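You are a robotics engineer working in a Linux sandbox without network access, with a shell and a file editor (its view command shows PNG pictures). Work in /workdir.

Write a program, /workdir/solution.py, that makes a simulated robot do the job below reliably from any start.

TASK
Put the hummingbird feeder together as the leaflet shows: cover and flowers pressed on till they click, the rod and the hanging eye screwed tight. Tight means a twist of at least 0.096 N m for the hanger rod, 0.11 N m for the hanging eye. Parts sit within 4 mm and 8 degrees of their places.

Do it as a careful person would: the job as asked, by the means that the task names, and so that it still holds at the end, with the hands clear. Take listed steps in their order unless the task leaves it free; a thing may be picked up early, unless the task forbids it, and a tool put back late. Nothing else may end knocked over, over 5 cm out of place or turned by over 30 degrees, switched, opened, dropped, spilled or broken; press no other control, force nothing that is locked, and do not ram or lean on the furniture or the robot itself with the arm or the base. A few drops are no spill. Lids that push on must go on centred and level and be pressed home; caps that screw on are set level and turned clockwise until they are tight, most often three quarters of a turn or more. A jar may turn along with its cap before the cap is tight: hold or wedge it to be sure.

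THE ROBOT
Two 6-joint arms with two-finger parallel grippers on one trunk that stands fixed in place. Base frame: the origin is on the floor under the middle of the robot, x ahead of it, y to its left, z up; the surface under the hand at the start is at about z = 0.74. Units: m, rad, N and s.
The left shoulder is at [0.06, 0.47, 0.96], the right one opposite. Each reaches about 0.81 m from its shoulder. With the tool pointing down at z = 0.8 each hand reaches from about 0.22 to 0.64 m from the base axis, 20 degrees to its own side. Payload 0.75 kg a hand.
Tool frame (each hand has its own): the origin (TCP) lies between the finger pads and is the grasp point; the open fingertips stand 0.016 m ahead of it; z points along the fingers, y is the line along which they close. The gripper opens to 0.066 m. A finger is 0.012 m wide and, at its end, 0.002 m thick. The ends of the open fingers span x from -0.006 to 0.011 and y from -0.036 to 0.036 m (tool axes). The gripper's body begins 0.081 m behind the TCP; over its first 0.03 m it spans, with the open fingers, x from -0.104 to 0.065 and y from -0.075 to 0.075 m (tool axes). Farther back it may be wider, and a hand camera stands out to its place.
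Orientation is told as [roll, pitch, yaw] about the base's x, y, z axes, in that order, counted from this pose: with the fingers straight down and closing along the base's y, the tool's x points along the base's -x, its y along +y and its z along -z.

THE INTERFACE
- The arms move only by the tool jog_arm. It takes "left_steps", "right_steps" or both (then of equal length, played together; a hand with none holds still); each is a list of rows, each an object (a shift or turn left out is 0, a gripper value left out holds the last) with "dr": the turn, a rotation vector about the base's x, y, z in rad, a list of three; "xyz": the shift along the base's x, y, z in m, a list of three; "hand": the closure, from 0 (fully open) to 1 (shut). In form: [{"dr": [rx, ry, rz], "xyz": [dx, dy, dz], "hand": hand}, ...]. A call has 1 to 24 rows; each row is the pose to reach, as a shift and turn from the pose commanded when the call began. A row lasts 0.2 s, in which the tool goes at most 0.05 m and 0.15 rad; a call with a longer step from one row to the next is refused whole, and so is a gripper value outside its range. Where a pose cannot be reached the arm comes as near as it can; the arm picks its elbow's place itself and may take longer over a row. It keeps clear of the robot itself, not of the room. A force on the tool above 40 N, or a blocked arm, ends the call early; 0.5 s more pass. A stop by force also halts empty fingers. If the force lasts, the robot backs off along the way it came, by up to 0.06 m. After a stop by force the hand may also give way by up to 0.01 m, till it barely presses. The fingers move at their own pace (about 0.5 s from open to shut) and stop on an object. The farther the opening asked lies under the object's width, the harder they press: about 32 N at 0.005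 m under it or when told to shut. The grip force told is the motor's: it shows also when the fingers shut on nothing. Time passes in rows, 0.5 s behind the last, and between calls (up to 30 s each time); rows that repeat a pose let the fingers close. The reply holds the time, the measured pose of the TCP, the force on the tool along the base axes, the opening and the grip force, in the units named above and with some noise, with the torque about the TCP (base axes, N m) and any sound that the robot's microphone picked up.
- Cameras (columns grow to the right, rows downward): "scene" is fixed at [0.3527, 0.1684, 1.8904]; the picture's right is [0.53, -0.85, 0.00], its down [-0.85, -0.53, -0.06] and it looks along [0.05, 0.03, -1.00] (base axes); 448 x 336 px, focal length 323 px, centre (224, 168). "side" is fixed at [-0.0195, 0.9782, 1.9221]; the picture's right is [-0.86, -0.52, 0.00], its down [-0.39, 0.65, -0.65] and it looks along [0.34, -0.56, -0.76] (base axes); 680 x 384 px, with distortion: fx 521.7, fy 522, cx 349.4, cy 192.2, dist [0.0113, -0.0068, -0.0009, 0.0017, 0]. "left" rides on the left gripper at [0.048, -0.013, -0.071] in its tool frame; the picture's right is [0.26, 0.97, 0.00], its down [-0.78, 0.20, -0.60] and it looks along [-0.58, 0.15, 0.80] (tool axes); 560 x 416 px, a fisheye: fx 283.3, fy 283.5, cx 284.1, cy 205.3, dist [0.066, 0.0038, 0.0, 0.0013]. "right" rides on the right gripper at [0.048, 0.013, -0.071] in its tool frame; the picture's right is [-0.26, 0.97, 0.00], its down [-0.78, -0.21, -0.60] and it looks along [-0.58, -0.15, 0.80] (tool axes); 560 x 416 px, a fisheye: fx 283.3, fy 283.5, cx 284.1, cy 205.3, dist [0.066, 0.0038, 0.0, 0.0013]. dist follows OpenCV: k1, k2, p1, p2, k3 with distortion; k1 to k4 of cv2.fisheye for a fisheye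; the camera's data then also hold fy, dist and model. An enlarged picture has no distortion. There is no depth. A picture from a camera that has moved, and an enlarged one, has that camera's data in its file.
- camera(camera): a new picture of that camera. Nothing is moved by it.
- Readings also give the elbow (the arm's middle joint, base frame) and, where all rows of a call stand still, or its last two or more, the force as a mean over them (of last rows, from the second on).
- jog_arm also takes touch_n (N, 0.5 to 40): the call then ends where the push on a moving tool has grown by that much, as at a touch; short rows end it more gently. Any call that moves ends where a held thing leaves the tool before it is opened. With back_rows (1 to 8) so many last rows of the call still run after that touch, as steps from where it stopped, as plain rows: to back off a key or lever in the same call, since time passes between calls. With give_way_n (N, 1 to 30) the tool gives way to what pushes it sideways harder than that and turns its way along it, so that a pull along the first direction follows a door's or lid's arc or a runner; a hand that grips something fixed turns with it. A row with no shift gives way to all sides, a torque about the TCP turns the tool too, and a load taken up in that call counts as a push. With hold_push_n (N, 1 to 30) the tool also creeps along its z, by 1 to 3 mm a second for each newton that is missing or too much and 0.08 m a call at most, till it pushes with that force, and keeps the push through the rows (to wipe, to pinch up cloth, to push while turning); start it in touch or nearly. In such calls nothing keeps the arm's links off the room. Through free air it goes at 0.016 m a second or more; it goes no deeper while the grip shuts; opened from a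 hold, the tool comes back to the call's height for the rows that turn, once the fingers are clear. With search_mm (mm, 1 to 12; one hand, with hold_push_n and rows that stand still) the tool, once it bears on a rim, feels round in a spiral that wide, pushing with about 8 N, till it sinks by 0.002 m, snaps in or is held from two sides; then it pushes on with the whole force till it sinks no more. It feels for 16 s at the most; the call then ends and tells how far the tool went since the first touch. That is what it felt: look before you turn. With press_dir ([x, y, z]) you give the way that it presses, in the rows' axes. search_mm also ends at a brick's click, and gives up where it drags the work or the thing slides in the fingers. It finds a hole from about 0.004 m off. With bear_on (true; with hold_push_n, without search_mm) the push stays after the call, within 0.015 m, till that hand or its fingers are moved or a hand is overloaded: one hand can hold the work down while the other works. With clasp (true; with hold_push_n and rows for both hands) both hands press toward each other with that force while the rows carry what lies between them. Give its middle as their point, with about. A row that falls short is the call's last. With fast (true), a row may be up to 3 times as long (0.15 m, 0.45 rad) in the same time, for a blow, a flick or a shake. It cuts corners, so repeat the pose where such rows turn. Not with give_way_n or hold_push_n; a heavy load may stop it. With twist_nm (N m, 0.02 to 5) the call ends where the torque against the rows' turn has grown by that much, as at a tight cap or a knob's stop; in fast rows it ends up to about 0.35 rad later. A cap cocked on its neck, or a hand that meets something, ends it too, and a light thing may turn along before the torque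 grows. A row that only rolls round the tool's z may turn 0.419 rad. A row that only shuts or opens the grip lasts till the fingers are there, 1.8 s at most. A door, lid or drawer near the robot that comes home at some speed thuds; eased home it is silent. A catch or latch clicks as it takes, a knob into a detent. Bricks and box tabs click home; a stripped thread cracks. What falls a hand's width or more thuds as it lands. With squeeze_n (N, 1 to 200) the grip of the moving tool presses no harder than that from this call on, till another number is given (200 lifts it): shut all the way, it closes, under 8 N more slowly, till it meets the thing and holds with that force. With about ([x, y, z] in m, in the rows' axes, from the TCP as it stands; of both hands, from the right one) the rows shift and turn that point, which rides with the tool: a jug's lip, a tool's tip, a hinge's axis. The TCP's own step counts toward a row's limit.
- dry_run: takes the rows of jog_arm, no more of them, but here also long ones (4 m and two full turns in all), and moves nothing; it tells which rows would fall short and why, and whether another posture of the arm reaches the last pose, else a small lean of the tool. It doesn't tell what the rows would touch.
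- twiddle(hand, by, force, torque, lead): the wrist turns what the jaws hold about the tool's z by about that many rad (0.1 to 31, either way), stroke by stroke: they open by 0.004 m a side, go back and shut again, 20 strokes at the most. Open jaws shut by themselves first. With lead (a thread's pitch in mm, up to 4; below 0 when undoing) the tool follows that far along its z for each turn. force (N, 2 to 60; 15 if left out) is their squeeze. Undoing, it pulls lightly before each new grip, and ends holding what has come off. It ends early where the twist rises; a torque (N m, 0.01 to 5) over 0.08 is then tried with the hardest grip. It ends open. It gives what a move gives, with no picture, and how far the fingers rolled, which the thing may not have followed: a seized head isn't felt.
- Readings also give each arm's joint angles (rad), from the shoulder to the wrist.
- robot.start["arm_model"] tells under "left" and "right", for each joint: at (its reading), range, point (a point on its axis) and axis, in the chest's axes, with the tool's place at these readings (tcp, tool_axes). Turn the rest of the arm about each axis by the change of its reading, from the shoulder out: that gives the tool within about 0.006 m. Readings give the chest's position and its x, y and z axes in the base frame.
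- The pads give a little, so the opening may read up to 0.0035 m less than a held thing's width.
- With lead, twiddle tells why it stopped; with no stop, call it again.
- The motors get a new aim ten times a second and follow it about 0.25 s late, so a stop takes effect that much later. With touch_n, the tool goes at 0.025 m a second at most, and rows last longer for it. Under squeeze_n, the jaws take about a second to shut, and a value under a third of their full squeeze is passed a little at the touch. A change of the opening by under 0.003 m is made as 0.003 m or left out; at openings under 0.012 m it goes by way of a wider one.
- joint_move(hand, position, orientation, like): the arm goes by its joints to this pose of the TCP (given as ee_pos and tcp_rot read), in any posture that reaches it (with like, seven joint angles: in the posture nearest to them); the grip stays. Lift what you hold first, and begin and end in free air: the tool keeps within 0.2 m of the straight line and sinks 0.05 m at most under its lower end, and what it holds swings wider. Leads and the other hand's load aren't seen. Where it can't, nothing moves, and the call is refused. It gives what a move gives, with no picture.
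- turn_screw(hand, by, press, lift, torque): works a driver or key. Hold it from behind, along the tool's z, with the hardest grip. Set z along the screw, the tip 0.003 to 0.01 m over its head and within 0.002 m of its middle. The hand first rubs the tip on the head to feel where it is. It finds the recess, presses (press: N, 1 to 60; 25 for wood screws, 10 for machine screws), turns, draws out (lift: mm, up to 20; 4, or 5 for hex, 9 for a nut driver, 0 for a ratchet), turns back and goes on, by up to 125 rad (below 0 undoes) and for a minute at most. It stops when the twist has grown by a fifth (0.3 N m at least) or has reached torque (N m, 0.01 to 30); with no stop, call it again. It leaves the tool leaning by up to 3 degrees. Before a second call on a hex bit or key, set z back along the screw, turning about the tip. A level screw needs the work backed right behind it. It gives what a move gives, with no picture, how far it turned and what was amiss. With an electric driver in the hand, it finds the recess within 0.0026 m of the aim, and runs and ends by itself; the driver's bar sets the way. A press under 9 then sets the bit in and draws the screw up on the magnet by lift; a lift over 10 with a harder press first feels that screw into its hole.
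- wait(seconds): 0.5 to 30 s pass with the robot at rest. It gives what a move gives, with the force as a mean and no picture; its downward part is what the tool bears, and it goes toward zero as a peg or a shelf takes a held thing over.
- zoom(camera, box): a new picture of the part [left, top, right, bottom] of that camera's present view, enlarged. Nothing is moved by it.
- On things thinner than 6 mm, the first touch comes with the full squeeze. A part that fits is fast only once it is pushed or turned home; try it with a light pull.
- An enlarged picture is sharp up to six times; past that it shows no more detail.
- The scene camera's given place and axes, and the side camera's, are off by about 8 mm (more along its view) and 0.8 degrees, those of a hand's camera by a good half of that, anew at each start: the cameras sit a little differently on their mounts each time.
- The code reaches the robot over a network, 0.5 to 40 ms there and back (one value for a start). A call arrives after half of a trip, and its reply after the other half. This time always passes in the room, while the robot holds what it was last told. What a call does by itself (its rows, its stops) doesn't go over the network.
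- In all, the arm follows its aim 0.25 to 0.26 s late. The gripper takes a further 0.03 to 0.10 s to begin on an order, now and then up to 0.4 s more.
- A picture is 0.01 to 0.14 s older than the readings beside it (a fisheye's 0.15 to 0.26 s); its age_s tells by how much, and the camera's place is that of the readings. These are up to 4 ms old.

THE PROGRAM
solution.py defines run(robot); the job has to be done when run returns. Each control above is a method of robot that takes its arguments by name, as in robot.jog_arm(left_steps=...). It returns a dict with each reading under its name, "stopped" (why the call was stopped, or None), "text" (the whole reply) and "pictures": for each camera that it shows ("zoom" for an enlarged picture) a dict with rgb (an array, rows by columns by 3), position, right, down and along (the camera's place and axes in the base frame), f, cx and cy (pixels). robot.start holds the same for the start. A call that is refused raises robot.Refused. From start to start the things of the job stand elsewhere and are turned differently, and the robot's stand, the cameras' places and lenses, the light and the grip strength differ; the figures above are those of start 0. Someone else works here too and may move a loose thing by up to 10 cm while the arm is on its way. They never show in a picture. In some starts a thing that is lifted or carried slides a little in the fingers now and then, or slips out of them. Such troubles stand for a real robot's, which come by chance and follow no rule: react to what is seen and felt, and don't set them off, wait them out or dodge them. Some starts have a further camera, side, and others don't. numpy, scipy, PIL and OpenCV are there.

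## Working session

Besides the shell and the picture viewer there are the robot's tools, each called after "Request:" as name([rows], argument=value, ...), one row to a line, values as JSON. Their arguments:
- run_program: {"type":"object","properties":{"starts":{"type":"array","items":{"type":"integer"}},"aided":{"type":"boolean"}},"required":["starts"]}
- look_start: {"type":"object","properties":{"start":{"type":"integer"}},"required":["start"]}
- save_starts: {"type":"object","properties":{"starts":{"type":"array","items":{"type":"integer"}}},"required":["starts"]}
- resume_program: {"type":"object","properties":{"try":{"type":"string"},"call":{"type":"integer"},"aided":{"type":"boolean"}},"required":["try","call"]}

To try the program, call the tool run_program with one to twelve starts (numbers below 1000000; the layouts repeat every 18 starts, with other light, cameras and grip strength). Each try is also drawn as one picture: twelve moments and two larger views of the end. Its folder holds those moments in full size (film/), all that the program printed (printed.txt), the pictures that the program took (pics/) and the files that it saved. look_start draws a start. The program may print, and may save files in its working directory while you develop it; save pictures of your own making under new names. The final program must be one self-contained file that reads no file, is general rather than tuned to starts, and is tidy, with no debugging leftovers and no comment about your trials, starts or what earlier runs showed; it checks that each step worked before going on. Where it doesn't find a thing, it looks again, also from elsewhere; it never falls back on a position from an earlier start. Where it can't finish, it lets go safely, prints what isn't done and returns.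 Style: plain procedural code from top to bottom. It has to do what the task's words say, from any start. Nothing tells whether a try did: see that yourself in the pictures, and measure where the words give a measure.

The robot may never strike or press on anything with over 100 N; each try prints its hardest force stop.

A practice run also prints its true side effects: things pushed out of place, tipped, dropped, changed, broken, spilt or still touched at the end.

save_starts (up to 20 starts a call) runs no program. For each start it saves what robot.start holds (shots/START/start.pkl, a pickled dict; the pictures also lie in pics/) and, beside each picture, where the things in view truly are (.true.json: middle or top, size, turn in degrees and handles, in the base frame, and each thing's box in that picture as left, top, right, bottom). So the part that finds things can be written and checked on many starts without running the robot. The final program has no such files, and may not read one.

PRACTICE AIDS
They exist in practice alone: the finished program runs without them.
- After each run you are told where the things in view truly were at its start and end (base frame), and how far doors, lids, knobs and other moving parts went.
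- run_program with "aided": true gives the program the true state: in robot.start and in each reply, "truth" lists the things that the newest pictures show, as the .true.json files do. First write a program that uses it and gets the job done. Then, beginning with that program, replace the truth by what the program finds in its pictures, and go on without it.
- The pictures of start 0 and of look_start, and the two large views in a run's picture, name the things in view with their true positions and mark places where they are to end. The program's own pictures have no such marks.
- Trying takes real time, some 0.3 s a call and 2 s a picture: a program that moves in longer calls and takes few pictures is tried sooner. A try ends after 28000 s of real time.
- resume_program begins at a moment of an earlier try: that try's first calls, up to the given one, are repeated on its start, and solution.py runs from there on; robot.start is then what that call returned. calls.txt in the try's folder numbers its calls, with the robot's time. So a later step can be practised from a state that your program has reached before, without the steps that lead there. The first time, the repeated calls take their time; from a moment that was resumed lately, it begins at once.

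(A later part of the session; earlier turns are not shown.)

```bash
        view, spread = close_view(side, np.vstack([box_of(part, 0.006), *more])), (0.02, 0.08, 0.1, 0.002, 0.0005, 0.002)
        turns = [(0, angle, 0) for angle in (-0.25, 0.25, -0.5, 0.5)]
    hand = true_tool(side, view['joints'])
    pose, score = locate(view, part, spread, 0.005, hand @ frame(None, 0.7 * TIP), turns)
    if score < 0.12:
        raise Trouble(f'the {part.kind} is not to be seen in the fingers')
    part.pose, part.grip.pose = pose, inverse(pose) @ hand
    return view


def feeder_base():
    """The part of the feeder that tells best where it stands."""
    return (seated('cover') or seated('bowl'))[0]


def look_at_feeder(view, mark, off, least=0.02):
    """Find the feeder in a picture by one of its parts; gives that part's pose as this very picture has it."""
    before, tilt = mark.pose, min(0.01, 2.5 * off)
    turns = [(0, 0, spin) for spin in (-0.25, 0.25, -0.5, 0.5)] * (mark.kind == 'cover' and off > 0.006)
    seen, score = locate(view, mark, (tilt, tilt, 0.05, 2 * off, 2 * off, 0.15 * tilt), off, before, turns)
    if score < least:
        raise Trouble('the feeder is not where it was')
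    if score < 0.18:
        return before
    spin = turn_vector(seen[:3, :3] @ before[:3, :3].T) * UP * (mark.kind == 'cover')
    move = frame(turn(spin), (*seen[:2, 3], before[2, 3])) @ frame(None, -before[:3, 3])
    for part in seated():
        part.pose = move @ part.pose
    return seen


def viewpoints(side, point, distance, count):
    """Poses that look at a point: the first from right above, the others from as different sides as may be."""
    cloud, choices, chosen = obstacles(), [], []
    for yaw in np.radians(np.arange(0, 360, 20)):
        for lean in (-0.27, -0.7, 0.25):
            T = looking_pose(side, point, tool_axes(yaw, lean), distance)
            q = joints_for(side, T)
            if within_limits(q + 0.03) and within_limits(q - 0.06) and abs(q[3]) < 1.3 and clearance(T, OPEN, cloud) > 0.025:
                choices.append((T, unit(point - apply(T, world.arms[side].mount[:3, 3])), 0.03 * abs(q[5]) + 0.05 * abs(q[3])))
    if len(choices) < count:
        raise Trouble(f'the {side} hand cannot look there')
    while len(chosen) < count:
        merits = [min([angle_between(ray, other[1]) for other in chosen] or [-angle_between(ray, -UP)]) - cost
                  for _, ray, cost in choices]
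        chosen.append(choices.pop(int(np.argmax(merits))))
    return [T for T, _, _ in chosen]


def visit(side, poses):
    """Go through the poses with the open hand, and give a picture from each."""
    withdraw(SIDES[side == 'left'])
    set_opening(side, OPEN)
    for T in poses:
        travel(side, T, margin=0.02)
        yield wide_view(side)


def look_down_on_feeder():
    base = feeder_base()
    withdraw('right')
    set_opening('left', OPEN)
    travel('left', viewpoints('left', middle(base), 0.19, 1)[0])
    look_at_feeder(close_view('left', box_of(base, 0.012)), base, 0.007, 0.25)


def look_round(kind, point):
    """Three pictures from different sides of where such a part may be."""
    side = nearer_side(point)
    return list(visit(side, viewpoints(side, point, 0.17 + 0.7 * KINDS[kind].radius + 0.2 * KINDS[kind].height, 3)))


# ---------------------------------------------------------------- finding a part that has dropped or tipped over

# the tilts at which a stray part may rest, in how many directions at most; the turn that leaves it alike, in how many steps
STRAYS = dict(bowl=((0, 10), 30, 360, 1), ring=((0, 12), 30, 72, 6), cover=((0, 12), 30, 72, 4),
              rod=((75, 90, 105), 24, 360, 1), moat=((0, 35, 65, 90, 115, 145, 180), 12, 360, 1),
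              flower=((0, 40, 78, 110, 145, 180), 10, 72, 2), eye=((0, 40, 70, 95, 130, 180), 10, 180, 3))


def stray_axes(kind, tilts=None):
    usual, most, period, steps = STRAYS[kind]
    axes = []
    for tilt in np.radians(tilts or usual):
        for way in np.linspace(0, 2 * np.pi, max(1, round(most * np.sin(tilt))), endpoint=False):
            axes += [turn(heading(way) * tilt) @ turn(UP * (way + np.radians(period * k / steps))) for k in range(steps)]
    return axes


def best_pose(views, kind, centres, axes):
    """The pose that fits the pictures best, starting from each of the axes at the likeliest of the centres."""
    shape = KINDS[kind]
    points = shape.cloud[::max(1, len(shape.cloud) // 150)] - shape.height / 2 * UP
    shares = [cv2.GaussianBlur(colour_share(balanced(view), shape.colour), (0, 0), 2) for view in views]
    fits = []
    for R in axes:
        hits = np.sum([np.sqrt(sample(share, project(view, centres[:, None] + points @ R.T)).mean(axis=1))
                       for share, view in zip(shares, views)], axis=0)
        centre = centres[hits.argmax()]
        fits.append(fit(views, kind, frame(R, centre - R[:, 2] * shape.height / 2), (0.3,) * 3 + (0.01,) * 3,
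                        (14, 10, 7, 7, 5, 3, 3, 2, 2), frame(None, centre)))
    fits.sort(key=lambda result: -result[1])
    note('best_pose', kind, [round(f[1], 2) for f in fits[:6]], 1000 * apply(fits[0][0], (0, 0, shape.height / 2)), round(np.degrees(np.arccos(fits[0][0][2, 2]))))
    for view in views: note('  seen', view=view, parts=[(kind, fits[0][0])])
    return fits[0]


def stray_spots(views, kind):
    """Where the pictures show a patch of the part's colour and size that no known part accounts for."""
    shape = KINDS[kind]
    known = [part for part in world.parts if KINDS[part.kind].colour == shape.colour and part.kind != 'ring']
    patches = (colour_share(map_without(views, known), shape.colour) > 0.5) & world.bare
    if kind in ('cover', 'moat'):
        patches = grown(~grown(~patches, 5), 5)
    labels = cv2.connectedComponents(grown(patches, 11 if kind == 'rod' else 4).astype(np.uint8))[1] * patches
    spots = []
    for label in np.flatnonzero(np.bincount(labels.ravel()) > 100)[1:]:
        cell, radius = cv2.minEnclosingCircle(np.argwhere(labels == label).astype(np.float32))
        spots.append((abs(np.log(radius * MM / max(shape.radius, shape.height / 2))), map_point(cell, MAP_LEVEL)))
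    return [spot for misfit, spot in sorted(spots, key=lambda choice: choice[0])[:3] if misfit < 0.8]


def overviews():
    """Pictures of the table: first from the scene camera, then from the hands."""
    yield scene_views()
    for side, y in (('left', 0.15), ('right', -0.15), ('left', 0.45)):
        yield list(visit(side, viewpoints(side, np.array([0.48, y, TABLE]), 0.33, 1)))


def search_for(kind):
    """Find a part that does not stand on the table as it should, however it lies."""
    for views in overviews():
        for spot in stray_spots(views, kind):
            ray = views[0]['pose'][:3, 3] - spot
            centres = spot + np.arange(-0.008, 0.06, 0.004)[:, None] * ray / ray[2]
            with suppress(Trouble):
                pose, score = best_pose(look_round(kind, centres[5]), kind, centres, stray_axes(kind))
                if score > 0.25:
                    world.parts.append(new_part(kind, pose, astray=True))
                    return
    print(f'A {kind} is not to be found')
E
cat > src/66_handle.py <<'E'


# ---------------------------------------------------------------- taking, carrying and setting down

def lower(side, goal):
    """Go down to the pose goal in stages that the arm's springiness takes up; tells whether the tool got there."""
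    for _ in range(10):
        depth = tool(side)[2, 3] - goal[2, 3]
        end = shifted(goal, (depth - 0.008 if depth > 0.011 else 0) * UP)
        line_to(side, end, 0.005)
        lag = tool(side)[2, 3] - end[2, 3]
        note('lower', round(1000 * depth, 1), 1000 * (tool(side) - end)[:3, 3], world.reading[side + '_force'])
        if lag > (0.002 if world.reading[side + '_force'][2] > 5.5 else 0.005):
            return False
        if depth <= 0.011:
            return True
    return False


def press(side, force, **options):
    start = tool(side)
    reply = push(side, [dict(xyz=[0, 0, 0])] * 6, force, **options)
    note('press', force, options, 1000 * (tool(side) - start)[:3, 3], reply['stopped'], reply[side + '_force'], world.heard)


def holds(side, width, play=0.004):
    return opening(side) > 0.0012 and abs(opening(side) + 0.001 - width) < play


def check_grip(side, part):
    if not holds(side, part.grip.width):
        raise Trouble(f'the {part.kind} is not between the fingers')


def pick_grip(side, part, lean):
    cost, grip = best_pick(side, part, lean, obstacles(part))
    if not np.isfinite(cost):
        raise Trouble(f'the {side} hand cannot get at the {part.kind}')
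    return grip


def take(side, part, lean):
    """Come down over a part, look at it once more, and close the fingers on it."""
    note('TAKE', part.kind, side, lean and round(np.degrees(lean)), 1000 * middle(part), attitude(part.pose))
    withdraw(SIDES[side == 'left'])
    set_opening(side, OPEN)
    travel(side, shifted(part.pose @ pick_grip(side, part, lean).pose, HOVER * UP))
    look_at(side, part)
    part.grip = pick_grip(side, part, lean)
    goal = part.pose @ part.grip.pose
    set_opening(side, part.grip.width + GAPE)
    if turn_between(tool(side), goal) > 0.1:
        travel(side, shifted(goal, HOVER * UP))
    settle(side, shifted(goal, 0.015 * UP), 0.002)
    world.failed.append(goal)
    world.doubts.append(middle(part))
    lower(side, goal)
    if tool(side)[2, 3] > goal[2, 3] + 0.004:
        raise Trouble(f'the fingers met something beside the {part.kind}')
    settle(side, goal, 0.0012)
    set_opening(side, 0)
    note('grip', 1000 * (tool(side) - goal)[:3, 3], opening(side), part.grip.width)
    if not holds(side, part.grip.width, 0.012 if lean is None else 0.003):
        raise Trouble(f'the fingers missed the {part.kind}')
    world.failed.pop()
    world.doubts.pop()
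    off = inverse(goal) @ tool(side)
    off[1, 3] = 0
    part.grip.pose, part.grip.width = part.grip.pose @ off, opening(side) + 0.001
    world.arms[side].load, part.rest = part, part.pose


def aimed(side, part, seat):
    """The tool's pose that puts the held part on the seat, turned about the upright as it is now."""
    centre = frame(None, (0, 0, KINDS[part.kind].height / 2))
    offset = (tool(side) @ inverse(part.grip.pose))[:3, :3] @ seat[:3, :3].T
    yaw = np.arctan2(offset[1, 0] - offset[0, 1], offset[0, 0] + offset[1, 1])
    return frame(turn(UP * yaw) @ seat[:3, :3], (seat @ centre)[:3, 3]) @ inverse(centre) @ part.grip.pose


def carry_over(side, part, seat, height, wrist=None):
    """Bring the held part to a height over the seat; gives the pose that it will have there."""
    cost, place = best_drop(side, part.kind, part.grip, seat, obstacles(part), wrist or joints(side)[5])
    if not np.isfinite(cost):
        raise Trouble(f'the {side} hand cannot bring the {part.kind} to its place')
    goal = shifted(place @ part.grip.pose, height * UP)
    if gap(tool(side)[:3, 3], goal[:3, 3]) < 0.025 and turn_between(tool(side), goal) < 0.25 and tool(side)[2, 3] > goal[2, 3] - 0.006:
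        line_to(side, goal)
    else:
        line_to(side, shifted(tool(side), 0.02 * UP), 0.01)
        travel(side, goal, part)
    check_grip(side, part)
    return place


def let_go(side, part):
    """Open the fingers on a part that rests, and draw them away."""
    set_opening(side, min(OPEN, part.grip.width + 0.012))
    world.arms[side].load = None
    away = -tool(side)[:3, 2] * 0.05 + 0.01 * UP if part.seated and part.kind == 'rod' else HOVER * UP
    line_to(side, shifted(tool(side), away))


def set_down(side, part, place):
    """Put the held part on the table or a tray, and see where it has come to rest."""
    place = carry_over(side, part, place, 0.015)
    with suppress(Trouble):
        look_in_hand(side, part)
    if turn_between(tool(side), aimed(side, part, place)) > 0.08:
        place = carry_over(side, part, place, 0.015)
    goal = aimed(side, part, place)
    lower(side, shifted(goal, -0.003 * UP))
    check_grip(side, part)
    part.pose = shifted(goal @ inverse(part.grip.pose), (tool(side) - goal)[:3, 3] * (1, 1, 0))
    part.astray = abs(part.pose[2, 2] - (part.kind != 'rod')) > 0.001
    let_go(side, part)
    set_opening(side, OPEN)
    look_at(side, part)
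E
rm src/60_handle.py
cat > src/70_steps.py <<'E'


# ---------------------------------------------------------------- putting parts on the feeder

# height on the feeder's base part when home; how far above that a part first meets the feeder, and comes to rest
SEATS = dict(ring=(12.6, 21.4, 0), cover=(27.5, 6.5, 1.7), flower=(3.5, 7.5, 0.5), rod=(-4.2, 31, 7.6),
             moat=(100, 31.7, 0), eye=(124, 7.1, 4.1))


def seat_of(kind, hole=None):
    place = np.eye(4) if hole is None else fifths(0.044)[hole]
    return feeder_base().pose @ shifted(place, SEATS[kind][0] * MM * UP)


def fetch(kind, holes=(None,)):
    """Take a part in the hand that can bring it home, by way of other places if need be; gives hand, part and hole."""
    seats = {hole: seat_of(kind, hole) for hole in holes}
    for part in sorted(loose(kind), key=lambda part: (not part.astray, gap(middle(part), middle(feeder_base())))):
        for _ in range(4):
            plan = plan_home(part, seats)
            note('PLAN', kind, plan and (round(plan.cost, 2), plan.side, plan.key))
            if plan:
                if kind in ('ring', 'cover'):
                    look_down_on_feeder()
                take(plan.side, part, plan.lean)
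                return plan.side, part, plan.key
            plan = plan_relay(part, seats)
            if not plan:
                break
            take(plan.side, part, plan.lean)
            set_down(plan.side, part, plan.place)
    raise Trouble(f'no hand can bring the {kind} to the feeder' if loose(kind) else f'the {kind} is not to be seen')


def sight(side, part, hole):
    """Look at the held part and at the feeder; gives the tool's pose that brings the part home."""
    mark = the('moat') if part.kind == 'eye' else feeder_base()
    view = look_in_hand(side, part, box_of(mark, 0.005))
    if part.kind == 'cover':
        return aimed(side, part, seat_of('cover'))
    seen = look_at_feeder(view, mark, 0.0006 if part.kind == 'ring' else 0.004)
    seat = seat_of(part.kind, hole)
    point = seat[:3, 3] * (1, 1, 0) + min(seat[2, 3], mark.pose[2, 3] + 0.03) * UP
    return aimed(side, part, shifted(seat, apply(seen @ inverse(mark.pose), point) - point))


def line_up(side, part, hole):
    """Hold the part a little over its seat; gives the tool's pose that brings it home."""
    for _ in range(3):
        carry_over(side, part, seat_of(part.kind, hole), (SEATS[part.kind][1] + 12) * MM,
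                   STROKE_START if part.kind == 'eye' else None)
        goal = sight(side, part, hole)
        note('miss', 1000 * (tool(side) - goal)[:3, 3], np.degrees(turn_between(tool(side), goal)))
        if gap(tool(side)[:3, 3], goal[:3, 3]) < 0.005 and turn_between(tool(side), goal) < 0.08:
            break
    return goal


def rests(side, part):
    """Whether the held part is seen to be down on its seat."""
    goal = sight(side, part, None)
    miss = (tool(side) - goal)[:3, 3] - SEATS[part.kind][2] * MM * UP
    note('rests', 1000 * miss, np.degrees(turn_between(tool(side), goal)))
    return gap(miss, (0, 0)) < 0.004 and miss[2] < 0.005 and turn_between(tool(side), goal) < 0.07


def clicked():
    return any(word in sound for sound in world.heard for word in ('snap', 'click'))


def pressed_home(side):
    for force in (10, 17, 24, 30, 30):
        if not clicked():
            press(side, force)
    press(side, 1)
    return clicked()


def insert(side, part, hole=None):
    """Line the held part up by sight and lower it onto its seat; press it home, or start it on its thread."""
    mouth, rest = np.array(SEATS[part.kind][1:]) * MM
    for attempt in range(7):
        goal = shifted(line_up(side, part, hole), (attempt > 2) * 0.0012 * heading(attempt * np.pi / 2))
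        settle(side, shifted(goal, (mouth + 0.005) * UP), 0.0015)
        world.heard = []
        entered = lower(side, shifted(goal, (mouth - 0.0045) * UP))
        if part.kind in ('flower', 'cover'):
            if not entered and not clicked():
                press(side, 10, search_mm=3)
            elif not clicked():
                lower(side, shifted(goal, (rest - 0.001) * UP))
            home = clicked() or tool(side)[2, 3] < goal[2, 3] + mouth - 0.003 and pressed_home(side)
        elif part.kind == 'eye':
            home = tool(side)[2, 3] < goal[2, 3] + mouth and catches(side, part)
        else:
            if entered:
                lower(side, shifted(goal, (rest - 0.002) * UP))
            home = tool(side)[2, 3] < goal[2, 3] + rest + 0.005 and rests(side, part)
        note('z', 1000 * (tool(side) - goal)[:3, 3], home)
        if home:
            return
        check_grip(side, part)
        line_to(side, shifted(tool(side), (goal[2, 3] + mouth + 0.012 - tool(side)[2, 3]) * UP), 0.01)
    raise Trouble(f'the {part.kind} does not go onto its seat')


def leave_on_feeder(side, part, hole=None):
    seat = shifted(seat_of(part.kind, hole), part.to_go * UP)
    part.pose = aimed(side, part, seat) @ inverse(part.grip.pose)
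    part.seated, part.astray, part.hole = True, False, hole
    let_go(side, part)


def seen_home(kind):
    """Look round the seat of a part; keeps it as seated if it is seen to rest there, else forgets it."""
    seat = shifted(seat_of(kind), SEATS[kind][2] * MM * UP)
    part = new_part(kind, seat)
    world.parts = [other for other in world.parts if other.kind != kind] + [part]
    try:
        part.pose, score = best_pose(look_round(kind, middle(part)), kind, middle(part)[None], stray_axes(kind, [0]))
        part.seated = score > 0.2 and np.linalg.norm((part.pose - seat)[:3, 3]) < 0.006 and part.pose[2, 2] > np.cos(0.08)
    finally:
        world.parts = world.parts if part.seated else world.parts[:-1]
    if part.seated:
        part.to_go = SEATS[kind][2] * MM
        part.pose = frame(turn(UP * np.arctan2(part.pose[1, 0], part.pose[0, 0])), seat[:3, 3])
    return part.seated


# ---------------------------------------------------------------- screwing

# twist asked for, pitch, and height of the fingertips on the part
THREADS = dict(rod=(0.096, 1.25 * MM, 94 * MM), eye=(0.11, 1.0 * MM, 4 * MM))
STROKE_START, STROKE_END = -2.5, 2.2
TWIST_MARGIN = 0.06


def roll(side, axis, angles, force, **options):
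    """Turn the hand about its axis while it pushes; gives the twist that it then bears, and whether it was stopped."""
    reply = push(side, [dict(dr=(axis * angle).tolist()) for angle in angles], force, **options)
    note('roll', round(angles[-1], 2), round(joints(side)[5], 2), 1000 * tool(side)[:3, 3], round(-axis @ reply[side + '_moment'], 3), reply[side + '_force'], opening(side), reply['stopped'], world.heard)
    return -axis @ reply[side + '_moment'], bool(reply['stopped'])


def stroke(side, wanted, force):
    """Turn the held part on while pressing the feeder onto the table; tells whether it bore the wanted twist."""
    axis = forward(side, world.arms[side].command)[:3, 2]
    while joints(side)[5] < STROKE_END - 0.1:
        angle = min(STROKE_END - joints(side)[5], 3.0)
        angles = np.linspace(0, angle, int(angle / 0.16) + 2)[1:]
        borne, stopped = roll(side, axis, [*angles, angle, angle, angle], force, twist_nm=0.1)
        if stopped or borne > 0.1:
            twists = [1.0, 1.0]
            while len(twists) < 11 and max(twists[-2:]) > 0.09:
                twists.append(roll(side, axis, [0.04, 0.08, 0.08, 0.08, 0.08], force + 3)[0])
                if sum(twist > wanted for twist in twists[2:]) == 2:
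                    return True
            if len(twists) == 11 or not holds(side, 0.018, 0.003):
                return False
    return False


def turn_on(side, part):
    """Give the held part one stroke, and keep count of how far it still has to go."""
    wanted, pitch, _ = THREADS[part.kind]
    start = joints(side)[5]
    tight = stroke(side, wanted + TWIST_MARGIN, 5 + 4 * np.clip(-part.to_go / pitch, 0, 1.5))
    part.to_go -= (joints(side)[5] - start) / (2 * np.pi) * pitch
    part.tight = tight and part.to_go < 2 * pitch
    note('STROKE', tight, 1000 * part.to_go)
    press(side, 1)


def catches(side, eye):
    """Give the eye its first stroke and a light pull; tells whether the feeder is seen to rise with it."""
    eye.to_go = SEATS['eye'][2] * MM
    turn_on(side, eye)
    start, moat = tool(side), the('moat')
    line_to(side, shifted(start, 0.009 * UP), 0.004)
    rise = (tool(side) - start)[:3, 3]
    view = close_view(side, box_of(moat, 0.012))
    pose, score = max((fit([view], 'moat', shifted(moat.pose, share * rise), (0.01, 0.01, 0.01, 0.005, 0.005, 0.002),
                           reaches(view, moat, 0.005)) for share in (0, 1)), key=lambda result: result[1])
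    note('pull', 1000 * rise, round(score, 2), 1000 * (pose - moat.pose)[:3, 3], view=view, parts=[('moat', pose)])
    lower(side, shifted(start, 0.001 * UP))
    return score > 0.12 and pose[2, 3] - moat.pose[2, 3] > rise[2] / 2


def upright_pose(part):
    """The left tool straight over a part that is on its way down its thread, with the wrist wound back."""
    point = apply(seat_of(part.kind), (0, 0, max(part.to_go, 0) + THREADS[part.kind][2] + TIP[2]))
    T = frame(tool_axes(np.arctan2(part.pose[1, 1], part.pose[0, 1])), point)
    wrist = joints_for('left', T)[5]
    wound = (wrist - STROKE_START + 0.2) % np.pi + STROKE_START - 0.2 if part.kind == 'eye' else STROKE_START
    return T @ frame(turn(UP * (wound - wrist)))


def screw_tight(part):
    """Turn a part that stands on its thread with the left hand, stroke by stroke, until it is tight."""
    withdraw('right')
    set_opening('left', 0.046)
    travel('left', shifted(upright_pose(part), 0.05 * UP))
    while not part.tight and part.to_go > -3 * THREADS[part.kind][1]:
        look_at_feeder(close_view('left', box_of(feeder_base(), 0.008)), feeder_base(), 0.006)
        settle('left', upright_pose(part), 0.001)
        set_opening('left', 0)
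        note('regrip', 1000 * (tool('left') - upright_pose(part))[:3, 3], opening('left'), 1000 * feeder_base().pose[:2, 3])
        if not holds('left', 0.018, 0.003):
            part.seated = False
            raise Trouble(f'the {part.kind} is not between the fingers')
        before = part.to_go
        turn_on('left', part)
        closing = tool('left')[:3, 1]
        part.pose = frame(turn(UP * np.arctan2(closing[1], closing[0])), apply(seat_of(part.kind), max(part.to_go, 0) * UP))
        set_opening('left', 0.046)
        line_to('left', shifted(tool('left'), (0.05 if part.tight else 0.012) * UP))
        if not part.tight:
            swing_to('left', np.r_[joints('left')[:5], joints_for('left', upright_pose(part))[5]])
            if before - part.to_go < 0.2 * THREADS[part.kind][1]:
                raise Trouble(f'the {part.kind} sticks on its thread')
    if not part.tight:
        part.to_go = 0.0
        raise Trouble(f'the {part.kind} does not come tight')


# ---------------------------------------------------------------- the steps of the leaflet

def place_bowl():
    """Stand the bowl where the ring has room and the arms can work over it."""
    bowl = the('bowl')
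    for room, apart in ((0.085, 0.125), (0.078, 0.11), (0.07, 0.1)):
        spots = free_spots(bowl, room, apart)
        if len(spots) and site_cost(spots).min() < 1.1:
            break
    if not len(spots):
        raise Trouble('there is no room for the feeder')
    site = spots[site_cost(spots).argmin()]
    note('SITE', site, room, site_cost(site))
    if gap(site, middle(bowl)) > 0.015 or bowl.astray:
        plan = plan_move(bowl, {0: resting_at('bowl', site, np.eye(3))}, grip_leans(bowl))
        if not plan:
            raise Trouble('no hand can move the bowl')
        take(plan.side, bowl, plan.lean)
        set_down(plan.side, bowl, plan.place)
    bowl.pose = resting_at('bowl', middle(bowl)[:2], np.eye(3))
    bowl.seated = True


def put_on(kind):
    """Lay the ring or the moat on its ledge."""
    side, part, _ = fetch(kind)
    insert(side, part)
    leave_on_feeder(side, part)
    if not seen_home(kind):
        raise Trouble(f'the {kind} does not lie on its seat')


def open_holes():
    return [hole for hole in range(5) if all(part.hole != hole for part in world.parts)]


def press_on(kind):
    """Press the cover or one flower on till it clicks."""
    if kind == 'flower' and world.feeder_moved:
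        look_down_on_feeder()
    side, part, hole = fetch(kind, open_holes() if kind == 'flower' else [None])
    insert(side, part, hole)
    press(side, 1)
    leave_on_feeder(side, part, hole)
    KINDS['cover'] = make_cover(open_holes())
    world.feeder_moved = kind == 'cover'


def screw_on(kind):
    """Set the rod or the eye on its thread, if it is not there yet, and turn it tight."""
    if not seated(kind):
        side, part, _ = fetch(kind)
        part.to_go = SEATS[kind][2] * MM
        insert(side, part)
        leave_on_feeder(side, part)
    screw_tight(the(kind))
E
cat > src/80_run.py <<'E'


# ---------------------------------------------------------------- the job

STEPS = dict(bowl=('stand the bowl in a free place', lambda _: place_bowl()), ring=('put the ring on', put_on),
             cover=('press the cover on', press_on), flower=('press the flowers in', press_on),
             rod=('screw the rod in', screw_on), moat=('put the moat on', put_on), eye=('screw the eye on', screw_on))
TRIES = 9


def begin(robot):
    world.robot, world.reading, world.lenses = robot, robot.start, robot.start['pictures']
    world.arms = {side: describe_arm(robot.start, side) for side in SIDES}
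    for side in SIDES:
        guess_command(side, 0)
    world.scene_errors, world.white, world.fixed = np.zeros(6), {}, np.zeros((0, 3))
    world.parts, world.trays, world.heard, world.failed, world.doubts = [], [], [], [], []
    world.feeder_moved = False
    KINDS['cover'] = make_cover(range(5))


def free_hand(side):
    """After a trouble: put what the hand still holds on a free place, and draw the fingers clear."""
    arm = world.arms[side]
    part = arm.load
    if part and holds(side, part.grip.width):
        line_to(side, raised(side, tool(side), tool(side)[2, 3] + 0.035), 0.01)
        cloud, held = obstacles(part), tool(side) @ inverse(part.grip.pose)
        places = [resting_at(part.kind, spot, axes) for axes in (righted(part), held[:3, :3])
                  for spot in handy_spots(part, side)]
        reachable = (place for place in places if np.isfinite(best_drop(side, part.kind, part.grip, place, cloud, 0.0)[0]))
        set_down(side, part, next(reachable, part.rest))
    elif not arm.parked:
        arm.load = None
        set_opening(side, min(OPEN, opening(side) + 0.012))
        line_to(side, raised(side, tool(side), tool(side)[2, 3] + 0.05))


def persist(name, step):
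    """Do a step; after a trouble free the hands and begin it anew."""
    for count in range(TRIES):
        try:
            for side in SIDES if count else ():
                free_hand(side)
            return step()
        except (Trouble, world.robot.Refused) as trouble:
            print(f'Trying to {name}: {trouble}')
            note('TROUBLE', name, trouble)
    raise Trouble(f'could not {name}')


def do_step(kind):
    """Look over the table, search for a part that is missing, and put one part of this kind in its place."""
    look_over_table()
    if len(loose(kind)) + len(seated(kind)) < COUNTS[kind]:
        if kind not in ('ring', 'rod', 'moat', 'eye') or not seen_home(kind):
            search_for(kind)
    if kind in to_do():
        STEPS[kind][1](kind)


def to_do():
    return [kind for kind in STEPS if sum(part.tight or kind not in THREADS for part in seated(kind)) < COUNTS[kind]]


def run(robot):
    begin(robot)
    try:
        persist('find the parts', learn_errors)
        while to_do():
            kind = to_do()[0]
            note('STEP', kind)
            persist(STEPS[kind][0], lambda: do_step(kind))
    except Trouble as trouble:
        print(f'Giving up: {trouble}. Not done:', '; '.join(STEPS[kind][0] for kind in to_do()))
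    for side in SIDES:
        for finish in (free_hand, withdraw) if to_do() else (withdraw,):
            try:
                finish(side)
            except (Trouble, robot.Refused) as trouble:
                print(f'Clearing the {side} hand: {trouble}')
E
python3 - <<'E'
p='src/40_find.py'; s=open(p).read()
s=s.replace("RIM = 0.011\n","RIM = 0.011\nMAP_LEVEL = TRAY + 0.011\nEDGE_MARGIN = 50\n")
s=s.replace("""    world.room = cv2.distanceTransform(np.pad(table & ~grown(foreign, 12) & ~rim, 1).astype(np.uint8),
                                       cv2.DIST_L2, 5)[1:-1, 1:-1] * MM
""","""    world.bare = table & ~grown(foreign, 12)
    level = world.bare & ~rim & ~grown(~table, EDGE_MARGIN)
    world.room = cv2.distanceTransform(np.pad(level, 1).astype(np.uint8), cv2.DIST_L2, 5)[1:-1, 1:-1] * MM
""")
a=s.index('def detect('); b=s.index("    shares = {colour")
s=s[:a]+'''def new_part(kind, pose, astray=False):
    return SimpleNamespace(kind=kind, pose=pose, astray=astray, seated=False, hole=None, to_go=0.0, tight=False)


def map_without(views, known):
    """The top view from one camera's pictures, with the known parts blacked out."""
    camera, image = views[0]['pose'][:3, 3], top_view(views, AREA_LOW, AREA_HIGH, MAP_LEVEL)
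    for part in known:
        rays = apply(part.pose, KINDS[part.kind].cloud) - camera
        image[grown(footprint(camera + rays * (MAP_LEVEL - camera[2]) / rays[:, 2:]), 4)] = 0
    return image


def detect(views, wanted, known=(), lift=0.0):
    """Find so many parts of each kind in the scene camera's pictures, beside the known ones."""
    image = map_without(views, known)
'''+s[b:]
s=s.replace("found.append(SimpleNamespace(kind=kind, pose=pose, seated=False, hole=None))","found.append(new_part(kind, pose))")
s+='''

def loose(kind):
    return [part for part in world.parts if not part.seated and part.kind == kind]
'''
open(p,'w').write(s)
p='src/50_calib.py'; s=open(p).read()
s=s.replace("""        for part in seated() if np.linalg.norm(shift) > 0.005 else []:
            part.pose = shifted(part.pose, shift)
    world.parts = seated() + detect(views, {kind: COUNTS[kind] - len(seated(kind)) for kind in COUNTS}, seated())
""","""        for part in seated() if np.linalg.norm(shift) > 0.005 else []:
            part.pose, world.feeder_moved = shifted(part.pose, shift), True
    found = detect(views, {kind: COUNTS[kind] - len(seated(kind)) for kind in COUNTS}, seated())
    world.parts = seated() + [part for part in found if all(gap(middle(part), doubt) > 0.015 for doubt in world.doubts)]
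    world.doubts = []
""")
open(p,'w').write(s)
p='src/22_paths.py'; s=open(p).read()
s=s.replace("T @ load.in_hand","T @ inverse(load.grip.pose)")
open(p,'w').write(s)
p='dev/tail.py'; s=open(p).read()
s=s.replace("p.hole=getattr(p,'hole',None);","p.hole=getattr(p,'hole',None); p.astray=getattr(p,'astray',False); p.to_go=getattr(p,'to_go',0.); p.tight=getattr(p,'tight',p.seated);")
s=s.replace("world.heard=[];","world.heard=[]; world.doubts=getattr(world,'doubts',[]); world.feeder_moved=getattr(world,'feeder_moved',True);")
open(p,'w').write(s)
open('dev/full.py','w').write('''_persist=persist; NSTEP=[0]
def persist(name,step):
    if name!='find the parts':
        checkpoint(f'{len(seated()):02d}')
    note('clock',round(_time.time()-T0),round(_time.process_time()),round(world.reading['t']))
    return _persist(name,step)
T0=_time.time()
''')
E
./build.sh tail full; python3 -c "import pyflakes" 2>&1; ls shots | head -30; ls shots/0
```

```text
Traceback (most recent call last):
  File "<string>", line 1, in <module>
    import pyflakes
ModuleNotFoundError: No module named 'pyflakes'
0
1
10
11
12
13
14
15
16
17
2
3
4
5
6
7
8
9
pics
start.pkl
```

```bash
cd /workdir && ls && wc -l src/*.py && cat build.sh && cat src/10_base.py src/20_arm.py
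```

```text
__pycache__
build.sh
dev
last.sh
lg.sh
look1.py
mont.py
old
pics
runs
shots
solution.py
src
start0
tb.sh
   93 src/10_base.py
  207 src/20_arm.py
   95 src/22_paths.py
  111 src/25_shapes.py
  123 src/30_pictures.py
   90 src/35_fit.py
  178 src/40_find.py
  154 src/50_calib.py
  187 src/60_plan.py
  187 src/63_look.py
  118 src/66_handle.py
  281 src/70_steps.py
   81 src/80_run.py
 1905 total
#!/bin/bash
# build.sh [dev files...]  -> solution.py
cd /workdir; cat src/[0-9]*.py > solution.py
for f in "$@"; do cat dev/$f.py >> solution.py; done
python3 -m py_compile solution.py
"""Put the hummingbird feeder together: ring, cover, flowers, rod, moat, hanging eye."""
from contextlib import suppress
from types import SimpleNamespace

import cv2
import numpy as np
from numpy.linalg import inv as inverse
from scipy.spatial.transform import Rotation

SIDES = ('left', 'right')
TABLE = 0.74
TRAY = 0.744
UP = np.array([0.0, 0.0, 1.0])
MM = 0.001

world = SimpleNamespace()


class Trouble(Exception):
    """A step did not work; it may be tried again."""


# ---------------------------------------------------------------- geometry

def unit(v):
    return v / np.maximum(np.linalg.norm(v, axis=-1, keepdims=True), 1e-12)


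def turn(vector):
    return cv2.Rodrigues(np.array(vector, float))[0]


def turn_vector(R):
    return Rotation.from_matrix(R).as_rotvec()


def frame(R=None, p=(0, 0, 0)):
    T = np.eye(4)
    T[:3, 3] = p
    if R is not None:
        T[:3, :3] = R
    return T


def apply(T, points):
    return np.asarray(points) @ T[:3, :3].T + T[:3, 3]


def shifted(T, shift):
    return frame(T[:3, :3], T[:3, 3] + shift)


def twist(x):
    """The pose given by a rotation vector and a shift."""
    return frame(turn(x[:3]), x[3:])


def twist_jacobian(pose_of, x):
    """How pose_of(x) turns about the origin and shifts with each element of x."""
    back = inverse(pose_of(x))
    columns = []
    for step in np.eye(len(x)) * 1e-6:
        D = pose_of(x + step) @ back
        columns.append([D[2, 1], D[0, 2], D[1, 0], *D[:3, 3]])
    return np.array(columns).T / 1e-6


def between(A, B, share):
    spin = turn_vector(B[:3, :3] @ A[:3, :3].T)
    return frame(turn(spin * share) @ A[:3, :3], A[:3, 3] + (B[:3, 3] - A[:3, 3]) * share)


def turn_between(A, B):
    return np.linalg.norm(turn_vector(B[:3, :3] @ A[:3, :3].T))


def heading(angle):
    return np.array([np.cos(angle), np.sin(angle), 0.0])


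def angle_between(a, b):
    return np.arccos(np.clip(unit(a) @ unit(b), -1, 1))


def gap(a, b):
    """The level distance between two points."""
    return np.hypot(a[0] - b[0], a[1] - b[1])


def tool_axes(yaw, lean=0.0):
    """Fingers down with the camera behind them as seen along yaw; the tips lean on along yaw."""
    return turn(UP * yaw) @ turn([0, -lean, 0]) @ np.diag([-1.0, 1.0, -1.0])


# ---------------------------------------------------------------- the arms

JOINT_LOW = np.array([-2.9, -1.6, 0.6, -2.4, 0.18, -2.95])
JOINT_HIGH = np.array([2.9, 1.19, 2.9, 2.4, 2.1, 2.95])
FLANGE = np.array([[0.0, 0.0, 1.0], [0.0, 1.0, 0.0], [-1.0, 0.0, 0.0]])
# how far each joint's command has to lie from it, against friction and weight, to raise or to lower its reading
LEADS = np.array([[3, -5, -3, 3, 5, 3], [-3, -50, -11, -4, -5, -4]]) * 0.001
OPEN = 0.066


def call(control, **arguments):
    reply = getattr(world.robot, control)(**arguments)
    if 'left_ee_pos' in reply:
        world.reading = reply
    world.heard += [line for line in reply['text'].splitlines() if line.startswith('heard')]
    return reply


def describe_arm(start, side):
    """Link lengths from the robot's own model; errors holds joint zeros, stand and camera mount."""
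    model = start['arm_model'][side]
    shoulder, elbow, wrist = np.array(model['point'])[[1, 3, 5]]
    upper = elbow - shoulder
    bend = np.arctan2(upper @ np.cross(model['axis'][1], UP), upper[2]) - model['at'][1]
    return SimpleNamespace(
        shoulder=shoulder + start['chest position'], upper=np.linalg.norm(upper), bend=bend,
        fore=np.linalg.norm(wrist - elbow), hand=np.linalg.norm(model['tcp'] - wrist),
        mount=inverse(read_pose(side)) @ told_pose(start['pictures'][side]), errors=np.zeros(18),
        leads=LEADS.copy(), command=None, sure=False, parked=False, load=None)


def forward(side, q):
    arm = world.arms[side]
    swing = turn(UP * q[0])
    elbow = arm.shoulder + swing @ turn([0, q[1] + arm.bend, 0]) @ UP * arm.upper
    fore = swing @ turn([0, q[1] + q[2] - np.pi / 2, 0])
    R = fore @ turn([q[3], 0, 0]) @ turn([0, q[4], 0]) @ turn([q[5], 0, 0]) @ FLANGE
    return frame(R, elbow + fore[:, 0] * arm.fore + R[:, 2] * arm.hand)


def backward(side, T):
    """The joint angles, elbow up, for a pose of the tool; a pose too far gives the stretched arm."""
    arm = world.arms[side]
    w = T[:3, 3] - T[:3, 2] * arm.hand - arm.shoulder
    out, far = np.hypot(w[0], w[1]), np.linalg.norm(w)
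    cosine = (arm.upper ** 2 + far ** 2 - arm.fore ** 2) / (2 * arm.upper * far)
    upper = np.arctan2(out, w[2]) - np.arccos(np.clip(cosine, -1, 1))
    pitch = np.arctan2(arm.upper * np.cos(upper) - w[2], out - arm.upper * np.sin(upper))
    swing, lift = np.arctan2(w[1], w[0]), upper - arm.bend
    M = (turn(UP * swing) @ turn([0, pitch, 0])).T @ T[:3, :3] @ FLANGE.T
    return np.array([swing, lift, pitch - lift + np.pi / 2, np.arctan2(M[1, 0], -M[2, 0]),
                     np.arccos(np.clip(M[0, 0], -1, 1)), np.arctan2(M[0, 1], M[0, 2])])


def stand(side, errors):
    shoulder = frame(None, world.arms[side].shoulder)
    return shoulder @ twist(errors[6:12]) @ inverse(shoulder)


def true_tool(side, q, errors=None):
    errors = world.arms[side].errors if errors is None else errors
    return stand(side, errors) @ forward(side, q + errors[:6])


def true_camera(side, q, errors=None):
    errors = world.arms[side].errors if errors is None else errors
    return true_tool(side, q, errors) @ world.arms[side].mount @ twist(errors[12:])


def joints_for(side, T):
    """The joint readings at which the tool truly has the pose T."""
    errors = world.arms[side].errors
    return backward(side, inverse(stand(side, errors)) @ T) - errors[:6]


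def within_limits(q):
    return bool(np.all(q > JOINT_LOW) and np.all(q < JOINT_HIGH))


def read_pose(side):
    R = Rotation.from_euler('xyz', world.reading[side + '_tcp_rot']).as_matrix()
    return frame(R @ tool_axes(0.0), world.reading[side + '_ee_pos'])


def joints(side):
    return backward(side, read_pose(side))


def tool(side):
    return true_tool(side, joints(side))


def opening(side):
    return world.reading[side + '_finger_gap']


def rows_between(start, poses):
    return [dict(xyz=(T[:3, 3] - start[:3, 3]).tolist(), dr=turn_vector(T[:3, :3] @ start[:3, :3].T).tolist())
            for T in poses]


def guess_command(side, lead):
    """After a stop or a push, the pose that the robot holds as its command is only roughly known."""
    arm = world.arms[side]
    arm.command, arm.sure = joints(side) + lead, False


def command_anew(side):
    """In free air, replace a guessed command by a known one that leaves the arm where it is."""
    arm = world.arms[side]
    if not arm.sure:
        q = joints(side) + arm.leads.mean(axis=0)
        T = forward(side, q)
        call('joint_move', hand=side, position=T[:3, 3].tolist(), like=list(world.reading[side + '_joint angles']),
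             orientation=Rotation.from_matrix(T[:3, :3] @ tool_axes(0.0).T).as_euler('xyz').tolist())
        arm.command, arm.sure = q, True


def aims_along(side, path):
    """What to tell the joints so that they run along path, and how far each last runs one way."""
    arm = world.arms[side]
    here = anchor = joints(side)
    lead, runs, aims = arm.command - here, np.zeros(6), []
    for q in path:
        step = np.where(np.abs(q - anchor) > 0.0015, q - anchor, 0)
        new = np.select([step > 0, step < 0], arm.leads, lead)
        if np.abs(new - lead).max() > 0.012:
            aims.append(here + new)
        aims.append(q + new)
        here, lead, anchor, runs = q, new, anchor + step, step + runs * (runs * step >= 0)
    return aims, runs


def follow(side, path):
    """Run through a list of joint readings, and learn from where the joints come to rest."""
    arm = world.arms[side]
    aims, runs = aims_along(side, path)
    poses = [forward(side, arm.command)]
    for q in aims:
        start, end = poses[-1], forward(side, q)
        count = int(max(np.linalg.norm(end[:3, 3] - start[:3, 3]) / 0.048, turn_between(start, end) / 0.145)) + 1
        poses += [between(start, end, (k + 1) / count) for k in range(count)]
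    arm.parked = False
    for first in range(0, len(poses) - 1, 24):
        rows = rows_between(poses[first], poses[first + 1:first + 25])
        stopped = call('jog_arm', **{side + '_steps': rows})['stopped']
        if stopped:
            guess_command(side, 0)
            raise Trouble(f'the {side} arm was stopped: {stopped}')
    arm.command, short = aims[-1], path[-1] - joints(side)
    if arm.sure and world.reading[side + '_force'][2] < 5:
        arm.leads += np.array([runs > 0.004, runs < -0.004]) * np.clip(0.2 * short, -0.002, 0.002)
    arm.sure &= bool(np.abs(short).max() < 0.05)


def push(side, rows, force, **options):
    """Play rows while the hand pushes down; the soft joints are driven so that the push has no sideways part."""
    arm, q = world.arms[side], joints(side)
    J = np.array([(forward(side, q + step) - forward(side, q))[:3, 3] for step in np.eye(6) * 1e-6]).T
    way = -UP if 'search_mm' in options else -unit(J @ J[2] * 1e12)
    reply = call('jog_arm', **{side + '_steps': rows}, hold_push_n=max(1, force * -way[2]), press_dir=way.tolist(), **options)
    guess_command(side, arm.leads.mean(axis=0) * (1, 0, 1, 1, 1, 1))
    return reply


def eased(side, joints_at, stride):
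    """Points of the path joints_at(0..1) that start and end gently and fit into rows."""
    fine = [forward(side, joints_at(share)) for share in np.linspace(0, 1, 13)]
    need = max(max(np.linalg.norm(b[:3, 3] - a[:3, 3]) / stride, turn_between(a, b) / 0.13)
               for a, b in zip(fine, fine[1:]))
    count = int(need * 12) + 3
    speed = np.minimum(1.0, np.minimum(np.arange(1, count + 1), np.arange(count, 0, -1)) / 3.0)
    speed = np.r_[speed[:1], speed] if count > 4 else speed
    return [joints_at(share) for share in np.cumsum(speed) / speed.sum()]


def swing_to(side, goal, stride=0.04):
    """Go to the joint readings goal, each joint turning evenly."""
    command_anew(side)
    start = joints(side)
    follow(side, eased(side, lambda share: start + share * (goal - start), stride) + [goal])


def line_to(side, goal, stride=0.02):
    """Go straight to the true pose goal."""
    start = tool(side)
    follow(side, eased(side, lambda share: joints_for(side, between(start, goal, share)), stride))


def settle(side, goal, tolerance):
    """Come to rest at goal, which is in free air; the height matters less than the place."""
    command_anew(side)
    for count in range(8):
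        miss = np.linalg.norm((tool(side) - goal)[:3, 3] * (1, 1, 0.3))
        if miss < tolerance * (1 + 0.2 * count) and turn_between(tool(side), goal) < 0.02:
            return
        line_to(side, goal, 0.01)
    if miss > 0.004:
        raise Trouble(f'the {side} hand does not come to rest where it should')


def set_opening(side, width, squeeze=200):
    closure = float(np.clip(1 - width / OPEN, 0, 1))
    call('jog_arm', **{side + '_steps': [dict(hand=closure)]}, squeeze_n=squeeze)
```

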